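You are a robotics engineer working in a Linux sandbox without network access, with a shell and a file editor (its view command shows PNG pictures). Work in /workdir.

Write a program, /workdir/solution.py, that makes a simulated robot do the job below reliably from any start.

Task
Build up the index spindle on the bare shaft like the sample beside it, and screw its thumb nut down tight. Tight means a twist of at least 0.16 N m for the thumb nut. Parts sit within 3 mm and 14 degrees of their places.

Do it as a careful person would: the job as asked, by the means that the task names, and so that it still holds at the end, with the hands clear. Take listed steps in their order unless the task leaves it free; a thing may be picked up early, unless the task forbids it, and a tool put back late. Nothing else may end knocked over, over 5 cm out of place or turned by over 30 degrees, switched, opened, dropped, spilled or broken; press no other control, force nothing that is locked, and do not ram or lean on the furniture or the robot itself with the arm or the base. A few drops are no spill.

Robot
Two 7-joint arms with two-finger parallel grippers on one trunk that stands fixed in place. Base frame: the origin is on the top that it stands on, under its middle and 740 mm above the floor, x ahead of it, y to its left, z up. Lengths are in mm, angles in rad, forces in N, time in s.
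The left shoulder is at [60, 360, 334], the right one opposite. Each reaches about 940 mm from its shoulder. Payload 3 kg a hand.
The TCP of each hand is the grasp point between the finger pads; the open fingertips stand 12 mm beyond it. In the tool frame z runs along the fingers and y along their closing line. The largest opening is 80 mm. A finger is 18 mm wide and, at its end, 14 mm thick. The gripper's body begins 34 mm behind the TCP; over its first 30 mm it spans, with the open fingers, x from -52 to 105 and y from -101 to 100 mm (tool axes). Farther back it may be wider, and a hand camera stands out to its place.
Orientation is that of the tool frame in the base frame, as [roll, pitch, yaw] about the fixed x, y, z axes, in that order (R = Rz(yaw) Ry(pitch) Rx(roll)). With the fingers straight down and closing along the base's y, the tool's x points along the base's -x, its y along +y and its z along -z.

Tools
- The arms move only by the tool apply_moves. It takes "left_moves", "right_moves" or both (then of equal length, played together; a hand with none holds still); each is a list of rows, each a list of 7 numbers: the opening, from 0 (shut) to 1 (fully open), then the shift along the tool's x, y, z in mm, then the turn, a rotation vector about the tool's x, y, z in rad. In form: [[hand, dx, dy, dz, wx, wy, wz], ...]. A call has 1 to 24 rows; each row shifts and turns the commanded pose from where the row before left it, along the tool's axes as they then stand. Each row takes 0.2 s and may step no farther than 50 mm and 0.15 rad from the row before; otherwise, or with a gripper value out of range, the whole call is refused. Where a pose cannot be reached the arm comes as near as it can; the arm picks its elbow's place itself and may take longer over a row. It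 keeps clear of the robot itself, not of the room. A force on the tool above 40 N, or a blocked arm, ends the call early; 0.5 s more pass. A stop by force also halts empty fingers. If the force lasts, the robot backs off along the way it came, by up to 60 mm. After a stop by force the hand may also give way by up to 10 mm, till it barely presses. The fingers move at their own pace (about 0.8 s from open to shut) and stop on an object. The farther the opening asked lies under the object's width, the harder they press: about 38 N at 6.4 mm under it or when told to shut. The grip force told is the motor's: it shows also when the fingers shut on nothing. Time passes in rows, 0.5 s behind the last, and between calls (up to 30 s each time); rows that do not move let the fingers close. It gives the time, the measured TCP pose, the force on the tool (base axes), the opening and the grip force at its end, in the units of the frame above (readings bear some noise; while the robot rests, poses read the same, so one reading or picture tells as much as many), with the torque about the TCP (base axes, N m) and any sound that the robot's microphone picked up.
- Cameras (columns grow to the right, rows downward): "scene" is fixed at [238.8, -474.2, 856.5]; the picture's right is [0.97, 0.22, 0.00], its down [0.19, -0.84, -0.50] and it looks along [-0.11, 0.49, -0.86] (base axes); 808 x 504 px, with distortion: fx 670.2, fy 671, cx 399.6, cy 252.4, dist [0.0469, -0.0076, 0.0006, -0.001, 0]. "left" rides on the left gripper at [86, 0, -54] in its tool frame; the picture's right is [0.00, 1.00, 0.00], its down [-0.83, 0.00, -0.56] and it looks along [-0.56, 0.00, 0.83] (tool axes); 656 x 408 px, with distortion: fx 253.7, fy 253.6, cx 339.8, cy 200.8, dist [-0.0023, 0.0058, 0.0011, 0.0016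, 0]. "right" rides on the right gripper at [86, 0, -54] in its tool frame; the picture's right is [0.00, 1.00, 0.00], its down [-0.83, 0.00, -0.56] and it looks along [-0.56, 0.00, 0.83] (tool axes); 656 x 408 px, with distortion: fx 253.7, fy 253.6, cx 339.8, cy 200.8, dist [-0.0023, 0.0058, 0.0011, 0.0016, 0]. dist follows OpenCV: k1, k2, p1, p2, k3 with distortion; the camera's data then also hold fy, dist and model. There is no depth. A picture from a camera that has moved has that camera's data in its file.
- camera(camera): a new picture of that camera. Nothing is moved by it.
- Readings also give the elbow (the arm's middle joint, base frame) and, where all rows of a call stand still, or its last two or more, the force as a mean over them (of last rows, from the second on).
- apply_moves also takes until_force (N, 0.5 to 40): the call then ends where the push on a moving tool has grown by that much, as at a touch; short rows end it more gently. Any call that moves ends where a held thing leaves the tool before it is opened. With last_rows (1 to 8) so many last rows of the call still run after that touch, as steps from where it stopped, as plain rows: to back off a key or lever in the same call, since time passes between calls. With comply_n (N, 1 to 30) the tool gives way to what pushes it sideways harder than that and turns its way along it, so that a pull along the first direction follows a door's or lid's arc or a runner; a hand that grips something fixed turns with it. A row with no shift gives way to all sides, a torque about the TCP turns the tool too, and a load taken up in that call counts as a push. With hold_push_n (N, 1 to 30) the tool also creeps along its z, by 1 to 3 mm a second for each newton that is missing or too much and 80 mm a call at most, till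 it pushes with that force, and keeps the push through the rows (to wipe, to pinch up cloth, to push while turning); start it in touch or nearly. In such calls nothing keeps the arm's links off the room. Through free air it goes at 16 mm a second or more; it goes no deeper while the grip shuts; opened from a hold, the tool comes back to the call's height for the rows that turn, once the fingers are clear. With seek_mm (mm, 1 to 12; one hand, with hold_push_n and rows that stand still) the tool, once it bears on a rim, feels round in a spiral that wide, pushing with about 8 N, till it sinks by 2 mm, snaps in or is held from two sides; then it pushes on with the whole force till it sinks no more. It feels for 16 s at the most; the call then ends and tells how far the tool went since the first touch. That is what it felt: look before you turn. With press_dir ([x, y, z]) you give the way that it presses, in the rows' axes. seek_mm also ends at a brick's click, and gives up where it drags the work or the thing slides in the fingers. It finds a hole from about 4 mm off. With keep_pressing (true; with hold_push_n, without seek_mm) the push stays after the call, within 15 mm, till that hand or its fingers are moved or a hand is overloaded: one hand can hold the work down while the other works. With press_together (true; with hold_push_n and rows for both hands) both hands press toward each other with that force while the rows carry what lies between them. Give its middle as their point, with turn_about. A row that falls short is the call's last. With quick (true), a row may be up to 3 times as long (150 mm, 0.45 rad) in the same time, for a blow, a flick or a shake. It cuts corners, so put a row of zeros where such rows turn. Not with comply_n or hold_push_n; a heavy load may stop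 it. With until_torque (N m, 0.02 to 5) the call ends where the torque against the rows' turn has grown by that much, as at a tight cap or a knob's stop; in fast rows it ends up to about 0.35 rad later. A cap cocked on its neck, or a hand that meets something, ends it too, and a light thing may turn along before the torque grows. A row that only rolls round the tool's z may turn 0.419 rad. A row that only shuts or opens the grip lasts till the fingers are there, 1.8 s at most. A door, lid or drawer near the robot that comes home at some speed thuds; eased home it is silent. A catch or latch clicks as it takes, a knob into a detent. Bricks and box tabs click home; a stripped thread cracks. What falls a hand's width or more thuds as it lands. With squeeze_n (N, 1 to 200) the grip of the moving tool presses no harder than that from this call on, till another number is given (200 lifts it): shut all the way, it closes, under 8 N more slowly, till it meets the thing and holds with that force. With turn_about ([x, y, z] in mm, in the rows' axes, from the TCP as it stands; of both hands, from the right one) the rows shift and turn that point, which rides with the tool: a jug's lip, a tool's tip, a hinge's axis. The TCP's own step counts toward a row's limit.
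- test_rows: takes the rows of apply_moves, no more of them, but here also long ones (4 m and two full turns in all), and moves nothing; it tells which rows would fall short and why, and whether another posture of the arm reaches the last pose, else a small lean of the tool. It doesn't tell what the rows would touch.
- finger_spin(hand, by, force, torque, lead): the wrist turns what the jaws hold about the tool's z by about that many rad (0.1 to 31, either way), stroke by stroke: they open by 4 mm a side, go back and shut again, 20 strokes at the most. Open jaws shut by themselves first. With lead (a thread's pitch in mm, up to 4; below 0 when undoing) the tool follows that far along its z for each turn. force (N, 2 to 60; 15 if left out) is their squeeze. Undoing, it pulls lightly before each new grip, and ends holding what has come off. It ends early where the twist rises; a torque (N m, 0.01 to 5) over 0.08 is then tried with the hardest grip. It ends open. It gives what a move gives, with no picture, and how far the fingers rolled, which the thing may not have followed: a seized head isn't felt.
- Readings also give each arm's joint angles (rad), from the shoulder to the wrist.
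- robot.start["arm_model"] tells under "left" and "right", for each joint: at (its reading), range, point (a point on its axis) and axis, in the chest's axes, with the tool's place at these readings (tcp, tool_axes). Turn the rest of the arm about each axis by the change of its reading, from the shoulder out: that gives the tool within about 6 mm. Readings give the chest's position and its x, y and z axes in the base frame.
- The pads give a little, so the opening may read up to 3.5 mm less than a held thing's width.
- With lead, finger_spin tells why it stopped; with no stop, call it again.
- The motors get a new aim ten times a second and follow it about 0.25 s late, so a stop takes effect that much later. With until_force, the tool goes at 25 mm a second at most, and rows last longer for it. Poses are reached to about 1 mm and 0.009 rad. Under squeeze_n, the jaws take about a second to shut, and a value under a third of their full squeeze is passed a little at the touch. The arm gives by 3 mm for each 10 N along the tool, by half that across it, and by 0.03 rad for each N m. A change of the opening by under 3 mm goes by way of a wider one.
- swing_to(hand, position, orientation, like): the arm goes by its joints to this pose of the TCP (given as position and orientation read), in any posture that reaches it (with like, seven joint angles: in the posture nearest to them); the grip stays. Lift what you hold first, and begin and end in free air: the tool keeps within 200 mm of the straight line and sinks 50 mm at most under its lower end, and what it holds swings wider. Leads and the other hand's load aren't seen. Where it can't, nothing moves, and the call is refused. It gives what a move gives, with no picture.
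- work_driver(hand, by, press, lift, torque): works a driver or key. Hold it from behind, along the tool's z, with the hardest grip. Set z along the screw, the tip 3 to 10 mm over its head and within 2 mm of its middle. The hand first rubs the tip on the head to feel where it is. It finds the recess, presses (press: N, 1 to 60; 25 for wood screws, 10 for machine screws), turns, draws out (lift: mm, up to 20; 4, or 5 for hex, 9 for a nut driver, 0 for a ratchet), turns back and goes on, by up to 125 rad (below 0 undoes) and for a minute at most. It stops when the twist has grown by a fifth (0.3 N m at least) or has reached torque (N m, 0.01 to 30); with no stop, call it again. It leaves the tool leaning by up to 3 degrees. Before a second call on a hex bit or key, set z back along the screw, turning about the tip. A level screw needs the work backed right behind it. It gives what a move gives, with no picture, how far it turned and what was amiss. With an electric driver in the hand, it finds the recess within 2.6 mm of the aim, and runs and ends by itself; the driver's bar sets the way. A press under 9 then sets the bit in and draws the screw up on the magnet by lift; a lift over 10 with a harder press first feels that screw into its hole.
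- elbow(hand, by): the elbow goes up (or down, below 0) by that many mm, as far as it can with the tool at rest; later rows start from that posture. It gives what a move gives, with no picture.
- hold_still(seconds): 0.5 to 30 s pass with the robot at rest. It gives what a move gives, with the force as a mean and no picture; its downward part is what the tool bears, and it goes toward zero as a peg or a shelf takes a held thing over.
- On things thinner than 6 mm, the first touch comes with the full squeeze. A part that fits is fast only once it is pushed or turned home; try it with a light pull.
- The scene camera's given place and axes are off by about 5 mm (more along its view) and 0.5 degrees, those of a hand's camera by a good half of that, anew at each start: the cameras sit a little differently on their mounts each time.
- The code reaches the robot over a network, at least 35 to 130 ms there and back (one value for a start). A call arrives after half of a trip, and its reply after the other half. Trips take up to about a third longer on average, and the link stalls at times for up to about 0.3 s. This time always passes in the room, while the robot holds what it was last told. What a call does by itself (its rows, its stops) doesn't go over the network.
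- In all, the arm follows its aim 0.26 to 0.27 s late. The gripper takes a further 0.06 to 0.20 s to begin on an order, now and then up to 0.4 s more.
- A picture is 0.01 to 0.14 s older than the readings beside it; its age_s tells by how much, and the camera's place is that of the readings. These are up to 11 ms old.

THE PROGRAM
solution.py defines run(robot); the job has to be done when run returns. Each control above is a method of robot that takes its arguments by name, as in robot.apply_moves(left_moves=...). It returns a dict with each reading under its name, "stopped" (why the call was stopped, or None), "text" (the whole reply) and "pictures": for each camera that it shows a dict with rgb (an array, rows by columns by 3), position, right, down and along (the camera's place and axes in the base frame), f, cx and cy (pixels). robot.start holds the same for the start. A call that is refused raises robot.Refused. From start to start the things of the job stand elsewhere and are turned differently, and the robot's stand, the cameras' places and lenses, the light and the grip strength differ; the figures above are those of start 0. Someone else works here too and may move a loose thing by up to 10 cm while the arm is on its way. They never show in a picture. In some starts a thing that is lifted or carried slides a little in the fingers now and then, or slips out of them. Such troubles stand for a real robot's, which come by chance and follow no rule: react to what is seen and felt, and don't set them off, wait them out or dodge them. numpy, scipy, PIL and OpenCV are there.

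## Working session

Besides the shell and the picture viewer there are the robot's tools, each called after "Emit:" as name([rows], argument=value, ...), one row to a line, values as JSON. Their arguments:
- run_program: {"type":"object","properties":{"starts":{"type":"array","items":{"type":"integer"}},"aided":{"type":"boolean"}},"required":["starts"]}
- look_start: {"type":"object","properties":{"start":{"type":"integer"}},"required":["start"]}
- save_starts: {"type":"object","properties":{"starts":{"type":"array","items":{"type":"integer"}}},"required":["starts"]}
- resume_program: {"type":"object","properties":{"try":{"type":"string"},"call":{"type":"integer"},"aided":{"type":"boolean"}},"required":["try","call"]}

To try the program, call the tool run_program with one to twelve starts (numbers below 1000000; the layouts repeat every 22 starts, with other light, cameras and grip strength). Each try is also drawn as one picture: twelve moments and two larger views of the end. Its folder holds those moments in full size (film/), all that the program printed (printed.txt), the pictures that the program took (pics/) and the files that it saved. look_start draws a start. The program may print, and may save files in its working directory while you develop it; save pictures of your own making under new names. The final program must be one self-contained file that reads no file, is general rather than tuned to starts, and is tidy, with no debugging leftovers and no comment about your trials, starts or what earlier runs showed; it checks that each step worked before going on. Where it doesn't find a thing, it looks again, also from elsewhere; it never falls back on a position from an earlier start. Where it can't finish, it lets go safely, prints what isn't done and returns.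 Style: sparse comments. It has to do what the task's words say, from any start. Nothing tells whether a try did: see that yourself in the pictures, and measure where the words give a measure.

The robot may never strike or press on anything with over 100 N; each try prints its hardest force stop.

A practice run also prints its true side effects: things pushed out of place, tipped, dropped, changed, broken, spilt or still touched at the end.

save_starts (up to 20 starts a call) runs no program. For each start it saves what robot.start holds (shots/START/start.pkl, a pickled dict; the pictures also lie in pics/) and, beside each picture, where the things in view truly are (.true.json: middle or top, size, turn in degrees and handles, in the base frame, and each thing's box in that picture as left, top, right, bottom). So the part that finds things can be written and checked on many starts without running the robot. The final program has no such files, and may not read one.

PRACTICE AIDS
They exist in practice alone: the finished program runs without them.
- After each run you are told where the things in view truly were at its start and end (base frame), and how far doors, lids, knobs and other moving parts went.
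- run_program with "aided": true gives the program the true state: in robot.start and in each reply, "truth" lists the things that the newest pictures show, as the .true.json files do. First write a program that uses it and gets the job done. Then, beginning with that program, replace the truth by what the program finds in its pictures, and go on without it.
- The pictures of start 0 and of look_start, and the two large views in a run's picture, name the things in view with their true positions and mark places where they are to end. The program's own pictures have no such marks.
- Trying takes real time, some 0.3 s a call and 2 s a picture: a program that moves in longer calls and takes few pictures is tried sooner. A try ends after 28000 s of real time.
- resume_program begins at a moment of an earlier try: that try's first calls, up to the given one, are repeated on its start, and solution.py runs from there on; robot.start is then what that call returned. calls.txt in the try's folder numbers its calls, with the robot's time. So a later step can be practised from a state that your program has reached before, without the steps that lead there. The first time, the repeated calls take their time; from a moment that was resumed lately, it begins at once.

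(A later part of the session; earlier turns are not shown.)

```bash
cd /workdir/dev; ls; wc -l s_*.py; cat build.sh
```

```text
build.sh
crop.py
d_job.py
d_log.py
e1.py
e10.py
e11.py
e12.py
e13.py
e14.py
e15.py
e2.py
e3.py
e4.py
e5.py
e6.py
e7.py
e8.py
e9.py
ed.py
kin0.py
kin1.py
lay.py
mont.py
old
ov.py
s_arm.py
s_eye.py
s_job.py
s_kin.py
s_plan.py
s_reach.py
s_see.py
t_blk.py
t_cf.py
t_h.py
t_h2.py
t_hard.py
t_mc.py
t_mc2.py
t_mc3.py
t_mc4.py
t_os.py
t_os2.py
t_ov.py
t_p2.py
t_p3.py
t_path.py
t_plan.py
t_probe.py
t_probe2.py
t_probe3.py
t_probe4.py
t_probe5.py
t_probe6.py
t_probe7.py
t_probe8.py
t_probe9.py
t_reach.py
t_ref.py
t_ro.py
t_sp.py
t_sw.py
t_sw2.py
t_t2.py
t_t3.py
t_tight.py
t_tip.py
t_tq.py
v1.py
v10.py
v11.py
v12.py
v13.py
v14.py
v15.py
v16.py
v17.py
v18.py
v19.py
v2.py
v3.py
v4.py
v5.py
v6.py
v7.py
v8.py
v9.py
v_cal.py
v_cal2.py
v_cal3.py
vlib.py
vn.py
vt.py
x2.py
xlib.py
  106 s_arm.py
  213 s_eye.py
  253 s_job.py
  291 s_kin.py
  457 s_plan.py
   25 s_reach.py
  331 s_see.py
 1676 total
#!/bin/bash
# build.sh [extra files]: no argument = final program
cd /workdir/dev; cat s_kin.py s_see.py s_plan.py s_arm.py s_eye.py s_job.py "$@" > ../solution.py; python -c "import ast;ast.parse(open('../solution.py').read())"; wc -l ../solution.py
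```

```bash
cd /workdir/dev; cat s_kin.py s_see.py
```

```text
"""Builds the index spindle like its sample and tightens the thumb nut."""
from contextlib import suppress
from dataclasses import dataclass, replace
from functools import cached_property, partial
from itertools import permutations, product

import cv2
import numpy as np
from scipy import ndimage
from scipy.optimize import least_squares
from scipy.spatial.transform import Rotation

# ---------------------------------------------------------------- arm model

HANDS = ("left", "right")
OTHER = {"left": "right", "right": "left"}
SIDE = {"left": 1.0, "right": -1.0}
SHOULDER = {h: np.array([60.0, 360.0 * SIDE[h], 334.0]) for h in HANDS}
SIGN = {"left": np.array([-1.0, 1, -1, 1, -1, 1, -1]), "right": np.ones(7)}
Q_LO = np.array([-2.862, -1.728, -2.862, 0.105, -2.862, -0.576, -3.648])
Q_HI = np.array([2.862, 1.728, 2.862, 3.037, 2.862, 3.124, 2.077])
LEVER = np.array([500.0, 550, 400, 500, 220, 240, 110])
UPPER = np.array([82.5, 0, 316])
FORE = np.array([-82.5, 0, 384])
WRIST_OFFSET, TOOL_LENGTH = 88.0, 207.0
CAMERA_AT, CAMERA_ALONG = np.array([86.0, 0, -54]), np.array([-0.56, 0, 0.83])
UP = np.array([0.0, 0, 1])
PARK = np.array([-1.57, 0.1, 0, 1.75, 0, 1.6, 0])


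def rot(axis, angle):
    c, s = np.cos(angle), np.sin(angle)
    i, j = (axis + 1) % 3, (axis + 2) % 3
    R = np.zeros(np.shape(angle) + (3, 3))
    R[..., axis, axis] = 1
    R[..., i, i] = R[..., j, j] = c
    R[..., i, j], R[..., j, i] = -s, s
    return R


def wrap(angle):
    return (angle + np.pi) % (2 * np.pi) - np.pi


def rotvec(R):
    return Rotation.from_matrix(R).as_rotvec()


def turned(vector):
    return Rotation.from_rotvec(vector).as_matrix()


def compose(a, b):
    return a[0] + a[1] @ b[0], a[1] @ b[1]


def relative(a, b):
    """The pose b in the frame of the pose a."""
    return a[1].T @ (b[0] - a[0]), a[1].T @ b[1]


def tool_axes(yaw, pitch=0.0):
    """Fingers down, the camera looking toward `yaw`; a positive pitch raises the camera."""
    return rot(2, yaw) @ np.diag([-1.0, 1, -1]) @ rot(1, pitch)


def forward(hand, q):
    """Axes and origins of the links; the last of each is the tool's."""
    a = np.asarray(q, float) * SIGN[hand]
    R = [rot(2, a[..., 0])]
    for j in range(1, 7):
        R.append(R[-1] @ rot(1 if j % 2 else 2, a[..., j]))
    shoulder = np.broadcast_to(SHOULDER[hand], a.shape[:-1] + (3,))
    elbow = shoulder + R[2] @ UPPER
    wrist = elbow + R[3] @ FORE
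    flange = wrist - WRIST_OFFSET * R[5][..., 0]
    return R, [shoulder, shoulder, elbow, elbow, wrist, flange, flange + TOOL_LENGTH * R[6][..., 2]]


def tool_pose(hand, q):
    R, at = forward(hand, q)
    return at[6], R[6]


def limit_room(q):
    return np.minimum(q - Q_LO, Q_HI - q).min(-1)


def postures(hand, p, R, step=0.05):
    """All joint solutions for a tool pose, sampled along the last joint."""
    q7 = np.arange(Q_LO[6], Q_HI[6], step) * SIGN[hand][6]
    R6 = R @ rot(2, -q7)
    wrist = p - TOOL_LENGTH * R[:, 2] + WRIST_OFFSET * R6[:, :, 0]
    v = np.einsum("nji,nj->ni", R6, SHOULDER[hand] - wrist)
    a, b = np.linalg.norm(UPPER), np.linalg.norm(FORE)
    c = (a * a + b * b - (v * v).sum(1)) / (2 * a * b)
    q4 = np.pi + np.arcsin(UPPER[0] / a) - np.arcsin(FORE[0] / b) - np.arccos(np.clip(c, -1, 1))
    u = -FORE - rot(1, -q4) @ UPPER
    sine = -v[:, 1] / u[:, 0]
    real = (abs(c) < 1) & (abs(sine) < 1)
    first = np.arcsin(np.clip(sine, -1, 1))
    middle, found = (Q_LO + Q_HI) / 2, []
    for q5 in (first, np.pi - first):
        q6 = np.arctan2(u[:, 0] * np.cos(q5), u[:, 2]) - np.arctan2(v[:, 0], v[:, 2])
        R3 = R6 @ rot(1, -q6) @ rot(2, -q5) @ rot(1, -q4)
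        for s in (1, -1):
            q1 = np.arctan2(s * R3[:, 1, 2], s * R3[:, 0, 2])
            q2 = s * np.arccos(np.clip(R3[:, 2, 2], -1, 1))
            q3 = np.arctan2(s * R3[:, 2, 1], -s * R3[:, 2, 0])
            q = wrap(np.stack([q1, q2, q3, q4, q5, q6, q7], 1) * SIGN[hand] - middle) + middle
            found.append(q[real & (limit_room(q) > 0)])
    return np.concatenate(found)


def follow(hand, q, p, R, rounds=4):
    """The joints after a short tool move to (p, R) with the least joint motion."""
    q = np.array(q, float)
    for _ in range(rounds):
        axes, at = forward(hand, q)
        w = np.stack([axes[j][..., 1 if j % 2 else 2] * SIGN[hand][j] for j in range(7)], -2)
        pivots = np.stack([at[j] for j in (0, 0, 0, 2, 4, 4, 5)], -2)
        J = np.concatenate([np.cross(w, at[6][..., None, :] - pivots) / 300, w], -1)
        spin = 0.5 * np.cross(np.swapaxes(axes[6], -1, -2), np.swapaxes(R, -1, -2)).sum(-2)
        error = np.concatenate([(p - at[6]) / 300, spin], -1)
        gram = np.swapaxes(J, -1, -2) @ J + 1e-4 * np.eye(6)
        q = q + (J @ np.linalg.solve(gram, error[..., None]))[..., 0]
    return q


# ---------------------------------------------------------------- clearance and paths

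def ball_row(a, b, n, radius):
    return [[*c, radius] for c in np.linspace(a, b, n)]


LINK_BALLS = [np.array(b, float) for b in (
    [[0, -75, 0, 56], [0, -45, -70, 56], [0, 0, 0, 58]],
    [[0, 75, 0, 56], [0, 45, 70, 56]] + ball_row([0, 0, 120], [0, 0, 240], 3, 58),
    ball_row([0, -57, 0], [0, 57, 0], 3, 57) + [[-50, 35, -45, 57]],
    [[-50, -35, 45, 57]] + ball_row([-82.5, 0, 90], [-82.5, 0, 180], 3, 57),
    [[0, 40, -160, 45], [0, 72, -115, 35], [0, 85, -65, 34], [0, 78, 0, 53], [0, 15, 0, 52]],
    [[0, 0, -35, 50], [45, 0, -15, 50], [88, -8, 0, 50], [0, 0, 25, 48]],
    [[0, 0, -135, 46], [45, -45, -135, 26], [45, 45, -135, 26], [-36, 0, -62, 22], [92, 0, -64, 20], [0, 0, -8, 30]]
    + ball_row([0, -72, -65], [0, 72, -65], 5, 34))]
RADII = np.concatenate([b[:, 3] for b in LINK_BALLS])
LINK = np.concatenate([[j] * len(b) for j, b in enumerate(LINK_BALLS)])
HAND_BODY = np.array(
    [[0, 0, -150, 46], [45, -45, -135, 26], [45, 45, -135, 26], [0, 0, -100, 32], [92, 0, -64, 19]]
    + [[28 * np.cos(a), 28 * np.sin(a), -125, 17] for a in np.arange(8) * np.pi / 4]
    + ball_row([36, 0, -93], [70, 0, -77], 4, 8) + ball_row([0, -72, -84], [0, 72, -84], 7, 24)
    + [b for x in (-12, 12) for b in ball_row([x, -95, -40], [x, 95, -40], 17, 6)]
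    + [b for z in (-52, -69, -86) for b in ball_row([0, -84, z], [0, 84, z], 11, 18.5)]
    + [[-45, y, z, 9] for y in (-10, 10) for z in (-52, -64, -76)])
FINGER = np.array([[x, y, z, 6.5] for x in (-3.5, 3.5) for y, z in ((7, 6), (7, -3), (13, -14), (20, -26))])
POLE, PLATE = (0, 0, 19, 2000), ([-105, -26, 86], [73, 26, 110])
FEET = [(0, 0, 51, 47), (0, 0, 47, 66), (0, 0, 33, 90)] + [post for x, y, _ in SHOULDER.values() for post in (
    (x, y, 102, 151, (0, 0), 0, 33), (x, y, 76, 140), (x, y, 66, 334), (x - 62, y, 0, 16, (93, 95)), (x - 60, y, 0, 75, (80, 80)))]


def hand_balls(opening):
    finger = FINGER + [0, opening / 2, 0, 0]
    return np.vstack([HAND_BODY, finger, finger * [1, -1, 1, 1]])


def arm_balls(hand, q):
    (R, at), mirror = forward(hand, np.atleast_2d(q)), (1, -SIDE[hand], 1)
    return np.concatenate([at[j][:, None] + b[:, :3] * mirror @ R[j].transpose(0, 2, 1) for j, b in enumerate(LINK_BALLS)], 1)


def to_post(c, x, y, radius, top, half=(0, 0), yaw=0.0, bottom=-1e3):
    """Distance to an upright cylinder, or to a slab with the given half sides and rounded by `radius`."""
    across = c[..., :2] - (x, y)
    if any(half):
        across = abs(across @ rot(2, yaw)[:2, :2]) - half
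        across, radius = np.maximum(across, 0), radius - np.minimum(np.maximum(across[..., 0], across[..., 1]), 0)
    side, above = np.hypot(across[..., 0], across[..., 1]) - radius, np.maximum(c[..., 2] - top, bottom - c[..., 2])
    return np.hypot(np.maximum(side, 0), np.maximum(above, 0)) + np.minimum(np.maximum(side, above), 0)


def to_box(c, low, high):
    d = np.maximum(low - c, c - np.array(high))
    return np.linalg.norm(np.maximum(d, 0), axis=-1) + np.minimum(d.max(-1), 0)


def between_balls(a, ra, b, rb):
    square = (a * a).sum(-1)[..., None] + (b * b).sum(-1)[..., None, :] - 2 * a @ np.swapaxes(b, -1, -2)
    return (np.sqrt(np.maximum(square, 0)) - ra[:, None] - rb).min((-1, -2))


class Space:
    """What one arm has to keep clear of: the room, the robot and the things (see to_post)."""

    def __init__(self, hand, other_q, wall, things, opening):
        self.hand, self.wall, self.things, self.balls = hand, wall, things, hand_balls(opening)
        other = arm_balls(OTHER[hand], other_q)[0]
        near = abs(other[:, 1]) < 560
        self.other, self.other_radii = other[near], RADII[near]

    def cell(self, c):
        """Distance to the wall, the robot's post and the room's far sides."""
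        return np.minimum.reduce([self.wall - c[..., 0], c[..., 0] + 400, 1030 - abs(c[..., 1]), to_post(c, *POLE),
                                  np.maximum(540 - abs(c[..., 1]), c[..., 2] - 330), to_box(c, *PLATE)])

    def hand_room(self, p, R):
        c = p[..., None, :] + self.balls[:, :3] @ np.swapaxes(R, -1, -2)
        floor = c[..., 2] + 99 * (np.arange(len(self.balls)) >= len(HAND_BODY))
        d = np.minimum.reduce([self.cell(c), floor] + [to_post(c, *post) for post in FEET + self.things])
        return (d - self.balls[:, 3]).min(-1)

    def arm_room(self, q):
        """The least distance of the arm above the hand to anything, with some allowance."""
        c = arm_balls(self.hand, q)
        upper, near, far = (LINK >= 1) & (LINK <= 5), LINK <= 1, LINK >= 4
        above = c[..., 2] - np.where(far, 0, 100)
        low = far & (c[..., 2] - RADII < 150) & upper
        if low.any():
            above[low] = np.minimum.reduce([above[low]] + [to_post(c[low], *post) for post in FEET + self.things])
        columns = [to_post(c[:, far], x, y, 58, z) for x, y, z in SHOULDER.values()]
        # Near its own shoulder the arm swerves in a way that can't be foreseen, so room counts for less there.
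        folded = between_balls(c[:, far], RADII[far], c[:, near], RADII[near])
        return np.minimum.reduce([
            (np.minimum(self.cell(c[:, upper]), above[:, upper]) - RADII[upper]).min(1) - 8,
            (np.minimum(*columns) - RADII[far]).min(1) - 4,
            folded - np.clip(folded - 6, 0, 22),
            between_balls(c[:, LINK >= 2], RADII[LINK >= 2], self.other, self.other_radii) - 13])

    def travel_room(self, q):
        """For each posture, the room of the hand, of the arm, over the bench and off the joints' limits."""
        p, R = tool_pose(self.hand, q)
        return np.stack([self.hand_room(p, R), self.arm_room(q), p[:, 2] - 45, 400 * limit_room(q) + 10], 1)


def joint_distance(a, b):
    return np.linalg.norm((a - b) * LEVER, axis=-1)


def plan_path(space, start, goal, rng, margin):
    """Joint waypoints from start to goal (two growing trees, then shortcuts), or None."""
    ends = np.array([start, goal])
    at_ends = space.travel_room(ends) - 2

    def free_part(a, b):
        q = np.linspace(a, b, int(joint_distance(a, b) / 14) + 2)[1:]
        need = np.minimum(margin, (at_ends + 0.06 * joint_distance(q[:, None], ends)[..., None]).min(1))
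        bad = np.flatnonzero((space.travel_room(q) < need).any(1))
        return (b, True) if not len(bad) else (q[bad[0] - 3] if bad[0] >= 5 else None, False)

    def sample():
        kind, end = rng.random(), ends[rng.integers(2)]
        if kind < 0.3:
            lean, bend = rng.uniform([-1.05, 2.4], [-0.75, 2.7])  # folded back, so that it can pass the wall
            return np.array([rng.uniform(-1.2, 1.2), lean, 0, bend, 0, np.pi - lean - bend, end[6] / 2])
        if kind < 0.65:
            p = rng.uniform([100, -350, 150], [380, 350, 520])
            q = postures(space.hand, p, tool_axes(rng.uniform(-np.pi, np.pi)), 0.15)
            if len(q):
                return q[np.argmin(joint_distance(q, end) + rng.uniform(0, 900, len(q)))]
        q = start + rng.random() * (goal - start) + rng.normal(size=7) * rng.uniform(0.1, 0.8)
        return np.clip(q, Q_LO + 0.05, Q_HI - 0.05)

    def grow(tree, target):
        nearest = min(tree, key=lambda branch: joint_distance(branch[-1], target))
        q, arrived = free_part(nearest[-1], target)
        if q is not None:
            tree.append(nearest + [q])
        return q, arrived

    if free_part(start, goal)[1]:
        return [start, goal]
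    trees = [[start]], [[goal]]
    for n in range(400):
        q, _ = grow(trees[n % 2], sample())
        if q is not None and grow(trees[1 - n % 2], q)[1]:
            path = trees[0][-1] + trees[1][-1][-2::-1]
            break
    else:
        return None
    for _ in range(40):
        if len(path) < 3:
            break
        i, j = sorted(rng.choice(len(path) - 1, 2, replace=False))
        a, b = (path[k] + rng.random() * (path[k + 1] - path[k]) for k in (i, j))
        if free_part(a, b)[1]:
            path = path[:i + 1] + [a, b] + path[j + 1:]
    short = [path.pop(0)]
    while path:
        k = next((k for k in range(len(path) - 1, 0, -1) if free_part(short[-1], path[k])[1]), 0)
        short.append(path[k])
        path = path[k + 1:]
    return short



# ---------------------------------------------------------------- pictures

FINGER_OUTLINE = ([(0, 12.5), (15, 12.5), (15, -6), (0, -6)], [(15, 12.5), (4, -6), (11, -27), (28, -27)],
                  [(0, -26), (28, -26), (28, -40), (0, -40)])
COLOURS = {"mat": (0, 0, 0), "grey": (0.26, 0.12, 0.04), "black": (0.24, 0.22, -0.1), "brown": (0.45, 0.03, -0.14),
           "red": (0.9, 0.11, -0.06), "yellow": (0.38, -0.45, 0), "blue": (-0.11, 0.5, -0.04)}


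@dataclass
class Mount:
    """A camera's place and axes (right, down, along) on what carries it, with the correction found for them."""
    position: np.ndarray
    axes: np.ndarray
    error: np.ndarray

    @classmethod
    def given(cls, picture, tool):
        axes = Rotation.from_matrix(np.stack([picture[k] for k in ("right", "down", "along")], 1)).as_matrix()
        return cls(*relative(tool, (picture["position"], axes)), np.zeros(6))


class View:
    """A picture without distortion. For a hand's camera, `opening` tells where the fingers block the sight."""

    def __init__(self, picture, mount, tool, opening=None):
        self.mount, self.tool, self.edge_maps = mount, tool, {}
        self.K = np.array([[picture["f"], 0, picture["cx"]], [0, picture["fy"], picture["cy"]], [0, 0, 1]], float)
        size = picture["rgb"].shape[1::-1]
        source = cv2.initUndistortRectifyMap(self.K, np.array(picture["dist"], float), None, self.K, size, cv2.CV_32FC2)[0]
        self.rgb = cv2.remap(picture["rgb"].astype(np.float32), source, None, cv2.INTER_CUBIC, borderMode=cv2.BORDER_REPLICATE)
        self.free = ((source > 1) & (source < np.subtract(size, 2))).all(2).astype(np.uint8)
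        if opening is not None:
            pieces = [[(x, side * (opening / 2 + y), z) for x in (-10, 10) for y, z in outline]
                      for side in (-1, 1) for outline in FINGER_OUTLINE]
            for corners in pieces + [list(product((-18, 18), (-100, 100), (-33, -60)))]:
                self.cover(self.free, tool[0] + corners @ tool[1].T)
< truncated lines 330-361 >
... in COLOURS.values()], 0)

    def shows(self, colour):
        return (self.colours == list(COLOURS).index(colour)) * self.free

    def edge_match(self, pixels, normals, blur):
        """How clearly edges with these normals show at the pixels (about 1 if they do), and if the sight is free."""
        if blur not in self.edge_maps:
            grey = self.rgb.mean(2, keepdims=True)
            smooth = cv2.GaussianBlur(grey + 2 * (self.rgb - grey), (0, 0), 0.6)
            gx, gy = (cv2.Scharr(smooth, -1, dx, 1 - dx) for dx in (1, 0))
            power = (gx * gx + gy * gy).sum(2)
            level = cv2.GaussianBlur(power, (0, 0), 2.5) + 12 * np.median(power)
            field = np.dstack([(gx * gx - gy * gy).sum(2), 2 * (gx * gy).sum(2)]) * (self.free / level / 2)[..., None]
            field = cv2.GaussianBlur(field, (0, 0), blur) * np.hypot(1, blur) if blur else field
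            self.edge_maps[blur] = np.dstack([field, self.free]).astype(np.float32)
        c, s, free = np.moveaxis(sample(self.edge_maps[blur], pixels), -1, 0)
        x, y = normals[..., 0], normals[..., 1]
        return np.clip((x * x - y * y) * c + 2 * x * y * s, -0.2, 1.5) * free, free


def sample(image, pixels):
    pixels = np.clip(pixels, -9, 9999).astype(np.float32)
    return cv2.remap(image, pixels, None, cv2.INTER_LINEAR)


# ---------------------------------------------------------------- shapes

UPRIGHT = np.diag([3, 3, 0, 0, 0, 0.3])[[0, 1, 5]]
ANY_WAY = np.diag([3, 3, 1.5, 0.25, 0.25, 0.3])


def ring(radius, z, angles):
    return np.stack([radius * np.cos(angles), radius * np.sin(angles), z + 0 * angles], -1)


def surface(solids, step, rise):
    """Points on the faces and the sides of round solids."""
    rings = [(radius, z, spread) for r, low, high, spread in solids for radius in np.arange(r, 7, -step)
             for z in np.linspace(low, high, 1 + int(np.ceil((high - low) / rise)) if radius == r else 2)]
    return np.vstack([ring(r, z, np.pi + np.linspace(-spread, spread, int(2 * spread * r / step) + 2)) for r, z, spread in rings])


class Shape:
    """The edges of a part made of round solids (radius, bottom, top, half angle); the bore's flat faces along x."""

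    def __init__(self, solids, bore, flat=None, slots=None, waist=0.0):
        self.pieces, self.solids, self.keyed = [], solids, flat is not None
        self.height = max(solid[2] for solid in solids)
        for r, low, high, spread in solids:
            angles = np.pi + np.linspace(-spread, spread, int(spread * (6 + r / 5)) + 1)
            out = ring(1, 0, (angles[1:] + angles[:-1]) / 2)
            for z, face in ((high, UP), (low, -UP)):
                if not any(wider > r and a <= z <= b and whole == np.pi for wider, a, b, whole in solids):
                    self.add(ring(r, z, angles), face, out)
                for side in (-1, 1) if spread < np.pi else ():
                    angle = np.pi + side * spread
                    self.add(ring(np.linspace(solids[0][0], r, 6), z, np.full(6, angle)), face, side * ring(1, 0, angle + np.pi / 2))
        for z, face in ((self.height, UP), (0, -UP)):
            corner = np.arccos((flat or bore) / bore)
            hole = ring(bore, z, np.linspace(corner, 2 * np.pi - corner, 17))
            self.add(np.vstack([hole, np.linspace(hole[-1], hole[0], 7)[1:]]) if flat else hole, face, face)
            for angle, side in product(np.arange(8) * np.pi / 4 if slots else (), (-1, 1)):
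                self.add(np.array([[x, side * slots[2], min(z, solids[1][2])] for x in slots[:2]]) @ rot(2, angle).T, face, face)
        self.points, self.steps, self.first, self.second = map(np.concatenate, zip(*self.pieces))
        self.flanks = np.array([(r - waist, low + t * (high - low), side, (high - low) / 4) for r, low, high, _ in solids
                                for t in (0.2, 0.4, 0.6, 0.8) for side in (-1, 1) if high - low > 3]).T
        self.steps = np.vstack([self.steps, np.outer(self.flanks[3], UP)])
        self.middle, self.size = (self.points.min(0) + self.points.max(0)) / 2, np.ptp(self.points[:, 0]) / 2
        self.cloud, self.skin = surface(solids, 4, 20), surface(solids, 1.2, 1.2)

    def add(self, line, first, second):
        """An edge between two faces with these normals."""
        steps = np.diff(line, axis=0)
        self.pieces.append((line[1:] - steps / 2, steps, first + 0 * steps, second + 0 * steps))

    def seen_from(self, eye):
        """For many eyes, the points of the edges and of the flanks' outlines, and which of them show."""
        r, z, side, _ = self.flanks
        away, way = np.hypot(eye[:, :1], eye[:, 1:2]), np.arctan2(eye[:, 1:2], eye[:, :1])
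        flanks = ring(r, z, way + side * np.arccos(r / np.maximum(away, r)))
        points = np.hstack([np.broadcast_to(self.points, (len(eye), *self.points.shape)), flanks])
        first, second = (eye @ normal.T > (self.points * normal).sum(1) for normal in (self.first, self.second))
        shown = np.hstack([first | second, away > r])
        (px, py, pz), (x, y, z) = np.moveaxis(points, -1, 0), np.moveaxis(eye[:, None] - points, -1, 0)
        nearest = -(px * x + py * y) / (x * x + y * y + 1e-6)
        for r, low, high, spread in self.solids if len(self.solids) > 1 else ():
            a, b = (low + 0.1 - pz) / (z + 1e-6), (high - 0.1 - pz) / (z + 1e-6)
            enter, leave = np.maximum(np.minimum(a, b), 0), np.maximum(a, b)
            t = np.clip(nearest, enter, leave)
            distance = np.hypot(px + t * x, py + t * y)
            shown &= (leave < 0) | (distance > r - 0.3) | (-px - t * x < np.cos(spread) * distance)
        return points, shown

    def outline(self, view, at, R):
        """For many poses, the edges' pixels, their normals in the picture and their lengths (mm) where they show."""
        eye, axes = view.camera()
        points, shown = self.seen_from(np.einsum("ni,nij->nj", eye - at, R))
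        to_picture = (view.K @ axes.T @ R).transpose(0, 2, 1)
        seen = points @ to_picture + ((at - eye) @ axes @ view.K.T)[:, None]
        pixels, steps = seen[..., :2] / np.maximum(seen[..., 2:], 1), self.steps @ to_picture
        dx, dy = np.moveaxis(steps[..., :2] - pixels * steps[..., 2:], -1, 0) / view.K[0, 0]
        length = np.hypot(dx, dy) + 1e-6
        return pixels, np.stack([dy / length, -dx / length], -1), length * shown

    def evidence(self, views, at, R, blur=0):
        """For many poses, the length of the edges in sight and how much of it the pictures bear out."""
        total = 0
        for view in views:
            pixels, normals, length = self.outline(view, at, R)
            match, free = view.edge_match(pixels, normals, blur)
            total += (np.array([free, match]) * length).sum(-1)
        return total

    def score(self, views, at, R, blur=0):
        length, found = self.evidence(views, at, R, blur)
        return found - 0.3 * length

    def clearness(self, views, pose):
        length, found = self.evidence(views, pose[0][None], pose[1][None])[:, 0]
        return found / (length + 20)

    def moved(self, pose, by):
        R = turned(by[..., 3:]) @ pose[1]
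        return pose[0] + by[..., :3] + (pose[1] - R) @ self.middle, R

    def refine(self, views, pose, spread, reaches=(3, 2, 1.5, 1.2, 1, 1, 1, 1)):
        """Draws the edges to those in the pictures. `spread` has a likely shift and turn for each freedom."""
        x, trials = np.zeros(len(spread)), 0.01 * np.eye(len(spread) + 1, len(spread), -1)
        for reach in reaches:
            stiffness, pull, offsets = np.eye(len(x)), -x, reach * np.linspace(-2.5, 2.5, 21)
            for view in views:
                pixels, normals, length = self.outline(view, *self.moved(pose, (x + trials) @ spread))
                slope = ((pixels[1:] - pixels[0]) * normals[0]).sum(-1) / 0.01
                match = view.edge_match(pixels[0] + offsets[:, None, None] * normals[0], normals[0], 0)[0]
                odds = np.maximum(match, 0) ** 3 * np.exp(-0.5 * (offsets[:, None] / reach) ** 2)
                sure = odds.max(0) / (odds.max(0) + 0.1)
                weighted = slope * length[0] * sure / reach ** 2
                stiffness += weighted @ slope.T
                pull += weighted @ (offsets @ odds / (odds.sum(0) + 1e-9))
            x = x + np.linalg.solve(stiffness, pull)
        return self.moved(pose, x @ spread)

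    def best(self, views, at, R, spread, blur, count):
        """Refines the most promising of many poses and gives the best."""
        chunks = np.array_split(np.arange(len(at)), len(at) // 400 + 1)
        scores = np.concatenate([self.score(views, at[k], R[k], blur) for k in chunks])
        poses = []
        for _ in range(count):
            k = np.argmax(scores)
            poses.append(self.refine(views, (at[k], R[k]), spread, (1.5 * blur, blur, 0.7 * blur + 0.3, 1.2, 1, 1)))
            scores[(np.linalg.norm(at - at[k], axis=1) < 3) & ((R * R[k]).sum(1)[:, 0 if self.keyed else 2::2].min(1) > 0.97)] -= 1e3
        best = poses[np.argmax(self.score(views, *map(np.array, zip(*poses))))]
        return self.refine(views, self.best_turn(views, self.refine(views, best, spread)), spread, (1,) * 8)

    def best_turn(self, views, pose):
        """The pose turned about the part's own axis so that the flat of the bore fits best."""
        R = pose[1] @ rot(2, np.radians(np.arange(0, 360 if self.keyed else 1, 1.5)))
        scores = self.score(views, np.tile(pose[0], (len(R), 1)), R)
        return pose[0], R[np.argmax(ndimage.gaussian_filter1d(scores, 2, mode="wrap"))]

    def search(self, views, spot, levels, rng, tipped):
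        """The pose of a part that shows round the spot and rests on one of the levels, upright or in any way."""
        n = 5000 if tipped else 700
        tilt = np.where(rng.random(n) < 0.5, rng.choice([np.pi / 2, np.pi], n), np.arccos(rng.uniform(-1, 1, n))) * tipped
        R = rot(2, rng.uniform(0, 2 * np.pi, n)) @ rot(1, tilt) @ rot(2, rng.uniform(0, 2 * np.pi, n))
        height = rng.choice(levels, n) - (R[:, 2] @ (self.points - self.middle).T).min(1)
        eye = views[0].camera()[0]
        middle = eye + np.outer((height - eye[2]) / (spot[2] - eye[2]), spot - eye) + rng.normal(size=(n, 3)) * (3, 3, 0)
        blur = np.clip(round(2 * views[0].K[0, 0] / np.linalg.norm(spot - eye)), 1, 4)
        return self.best(views, middle - R @ self.middle, R, ANY_WAY if tipped else UPRIGHT, blur, 30 if tipped else 8)


# ---------------------------------------------------------------- finding things

SCREWS = np.array([(x, y, 23.2) for x in (-28, 28) for y in (-38, 38)])


def grid(low, high, z, step):
    x, y = np.mgrid[low[0]:high[0] + step / 2:step, low[1]:high[1] + step / 2:step]
    return np.dstack([x, y, np.full_like(x, z)])


def bench_grid(z, step):
    return grid((-100.0, -520.0), (520.0, 520.0), z, step)


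def placed(points, place):
    return points @ rot(2, place[2]).T + (*place[:2], 0)


def screw_likeness(view, points):
    """How much each point of a level grid looks like a bright screw head on a black plate."""
    step, pixels = points[1, 0, 0] - points[0, 0, 0], view.pixels(points)
    r = step * np.hypot(*np.mgrid[-int(6 / step):int(6 / step) + 1, -int(6 / step):int(6 / step) + 1])
    grey = np.pad(sample(view.rgb.mean(2), pixels), len(r) // 2, "edge")
    likeness = cv2.matchTemplate(grey, np.exp(-((r - 2) / 1.4) ** 2).astype(np.float32), cv2.TM_CCOEFF_NORMED)
    black = cv2.blur(sample(view.shows("black").astype(np.float32), pixels), (int(16 / step) | 1,) * 2)
    return likeness * (black > 0.5) * (cv2.blur(sample(view.shows("grey").astype(np.float32), pixels), r.shape) > 0.03)


def find_plates(views):
    """The places (x, y, turn) of the black base plates, known by their screws."""
    points = bench_grid(SCREWS[0, 2], 1.0)
    seen = np.max([screw_likeness(view, points) for view in views], 0)
    seen = cv2.GaussianBlur(cv2.dilate((seen > 0.7).astype(np.float32), np.ones((5, 5))), (0, 0), 2)
    turns = np.pi + np.radians(np.arange(-90, 90, 2))
    votes = np.array([sum(np.roll(seen, -corner.round().astype(int)[:2], (0, 1)) for corner in placed(SCREWS, (0, 0, turn)))[::2, ::2]
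                      for turn in turns])
    plates = []
    while votes.max() > 2.1:
        k, i, j = np.unravel_index(votes.argmax(), votes.shape)
        plates.append(np.array([*points[2 * i, 2 * j, :2], turns[k]]))
        votes[:, np.linalg.norm(points[::2, ::2, :2] - plates[-1][:2], axis=2) < 80] = 0
    return plates


def screw_pixels(view, plate, reach):
    """The numbers and the pixels of those screws of a plate that show within `reach` mm of where they are expected."""
    found = []
    for n, screw in enumerate(placed(SCREWS, plate)):
        points = grid(screw - reach - 8, screw + reach + 8, screw[2], 0.4)
        likeness, points = screw_likeness(view, points)[20:-20, 20:-20], points[20:-20, 20:-20]
        peak = np.linalg.norm(points - points.reshape(-1, 3)[likeness.argmax()], axis=2) < 2
        if likeness.max() > 0.75:
            weight = peak * np.maximum(likeness - 0.9 * likeness.max(), 0)
            found.append((n, view.pixels((points * weight[..., None]).sum((0, 1)) / weight.sum())))
    return found


def adjust(views, plate, reach, mount=None):
    """The plate's place by its screws in the views; with a mount, that is corrected too. None if too few show."""
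    sightings = [(view, n, pixel) for view in views for n, pixel in screw_pixels(view, plate, reach)]
    if len(sightings) < (10 if mount else 2):
        return None
    likely = np.array([3, 3, 0.05, 2, 2, 4, 0.005, 0.005, 0.005])[:9 if mount else 3]

    def misses(x):
        if mount:
            mount.error = x[3:] * likely[3:]
        screws = placed(SCREWS, plate + x[:3] * likely[:3])
        return np.concatenate([view.pixels(screws[n]) - pixel for view, n, pixel in sightings] + [0.15 * x])

    x = least_squares(misses, np.zeros(len(likely)), loss="soft_l1", f_scale=0.3).x
    return plate + x[:3] * likely[:3] if np.median(abs(misses(x))) < 0.6 else None


def find_wall(views):
    """How far ahead the mat ends, if that is seen."""
    points = bench_grid(0.0, 2.0)
    mat, wall = (sum(sample(view.shows(colour), view.pixels(points)).sum(1) for view in views) for colour in ("mat", "grey"))
    ends = np.flatnonzero((mat[:-4] > 60) & (mat[4:] < 0.1 * mat[:-4]) & (wall[4:] > 60))
    return points[ends[-1] + 1, 0, 0] if len(ends) else None


def spots_of(view, mask, radius):
    """The middles of the patches of about this radius (mm) in the mask, as points a little above the bench."""
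    points = bench_grid(9.0, 2.0)
    flat = sample(mask.astype(np.float32), view.pixels(points))
    patch = cv2.GaussianBlur(flat, (0, 0), 0.3 * radius) - cv2.GaussianBlur(flat, (0, 0), 0.7 * radius)
    peaks = (patch == ndimage.maximum_filter(patch, int(radius))) & (patch > 0.15)
    return points[peaks][np.argsort(-patch[peaks])[:4]]
```

```bash
cd /workdir/dev; sed -n 30,75p s_see.py
```

```text
        size = picture["rgb"].shape[1::-1]
        source = cv2.initUndistortRectifyMap(self.K, np.array(picture["dist"], float), None, self.K, size, cv2.CV_32FC2)[0]
        self.rgb = cv2.remap(picture["rgb"].astype(np.float32), source, None, cv2.INTER_CUBIC, borderMode=cv2.BORDER_REPLICATE)
        self.free = ((source > 1) & (source < np.subtract(size, 2))).all(2).astype(np.uint8)
        if opening is not None:
            pieces = [[(x, side * (opening / 2 + y), z) for x in (-10, 10) for y, z in outline]
                      for side in (-1, 1) for outline in FINGER_OUTLINE]
            for corners in pieces + [list(product((-18, 18), (-100, 100), (-33, -60)))]:
                self.cover(self.free, tool[0] + corners @ tool[1].T)
            self.free = cv2.erode(self.free, np.ones((5, 5)))

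    def camera(self):
        given = compose(self.tool, (self.mount.position, self.mount.axes))
        return compose(given, (self.mount.error[:3], turned(self.mount.error[3:])))

    def pixels(self, points):
        p, R = self.camera()
        seen = (points - p) @ (self.K @ R.T).T
        return seen[..., :2] / np.maximum(seen[..., 2:], 1)

    def at_level(self, pixels, z):
        """Where the lines of sight through the pixels come down to the height z."""
        p, R = self.camera()
        rays = np.concatenate([pixels, np.ones_like(pixels[..., :1])], -1) @ (R @ np.linalg.inv(self.K)).T
        return p + rays * ((z - p[2]) / np.minimum(rays[..., 2], -1e-3))[..., None]

    def cover(self, image, points):
        """Blacks out what the convex hull of the points hides."""
        p, R = self.camera()
        corners = np.clip(self.pixels(points[(points - p) @ R[:, 2] > 5]), -1e4, 1e4).round().astype(np.int32)
        if len(corners):
            cv2.fillConvexPoly(image, cv2.convexHull(corners), 0)

    @cached_property
    def colours(self):
        """For each pixel the number of its colour in COLOURS, judged against the green mat."""
        light = np.log(cv2.GaussianBlur(self.rgb, (0, 0), 0.8).clip(0) + 8)
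        tone = np.dstack([light[..., 0] - light[..., 1], light[..., 2] - light[..., 1], 0.12 * light[..., 1]])
        green = (tone[..., 0] < -0.15) & (abs(tone[..., 1] + 0.13) < 0.15)
        tone -= np.median(tone[green], 0) if green.sum() > 500 else (-0.27, -0.13, 0.56)
        return np.argmin([((tone - colour) ** 2).sum(2) for colour in COLOURS.values()], 0)

    def shows(self, colour):
        return (self.colours == list(COLOURS).index(colour)) * self.free

    def edge_match(self, pixels, normals, blur):
```

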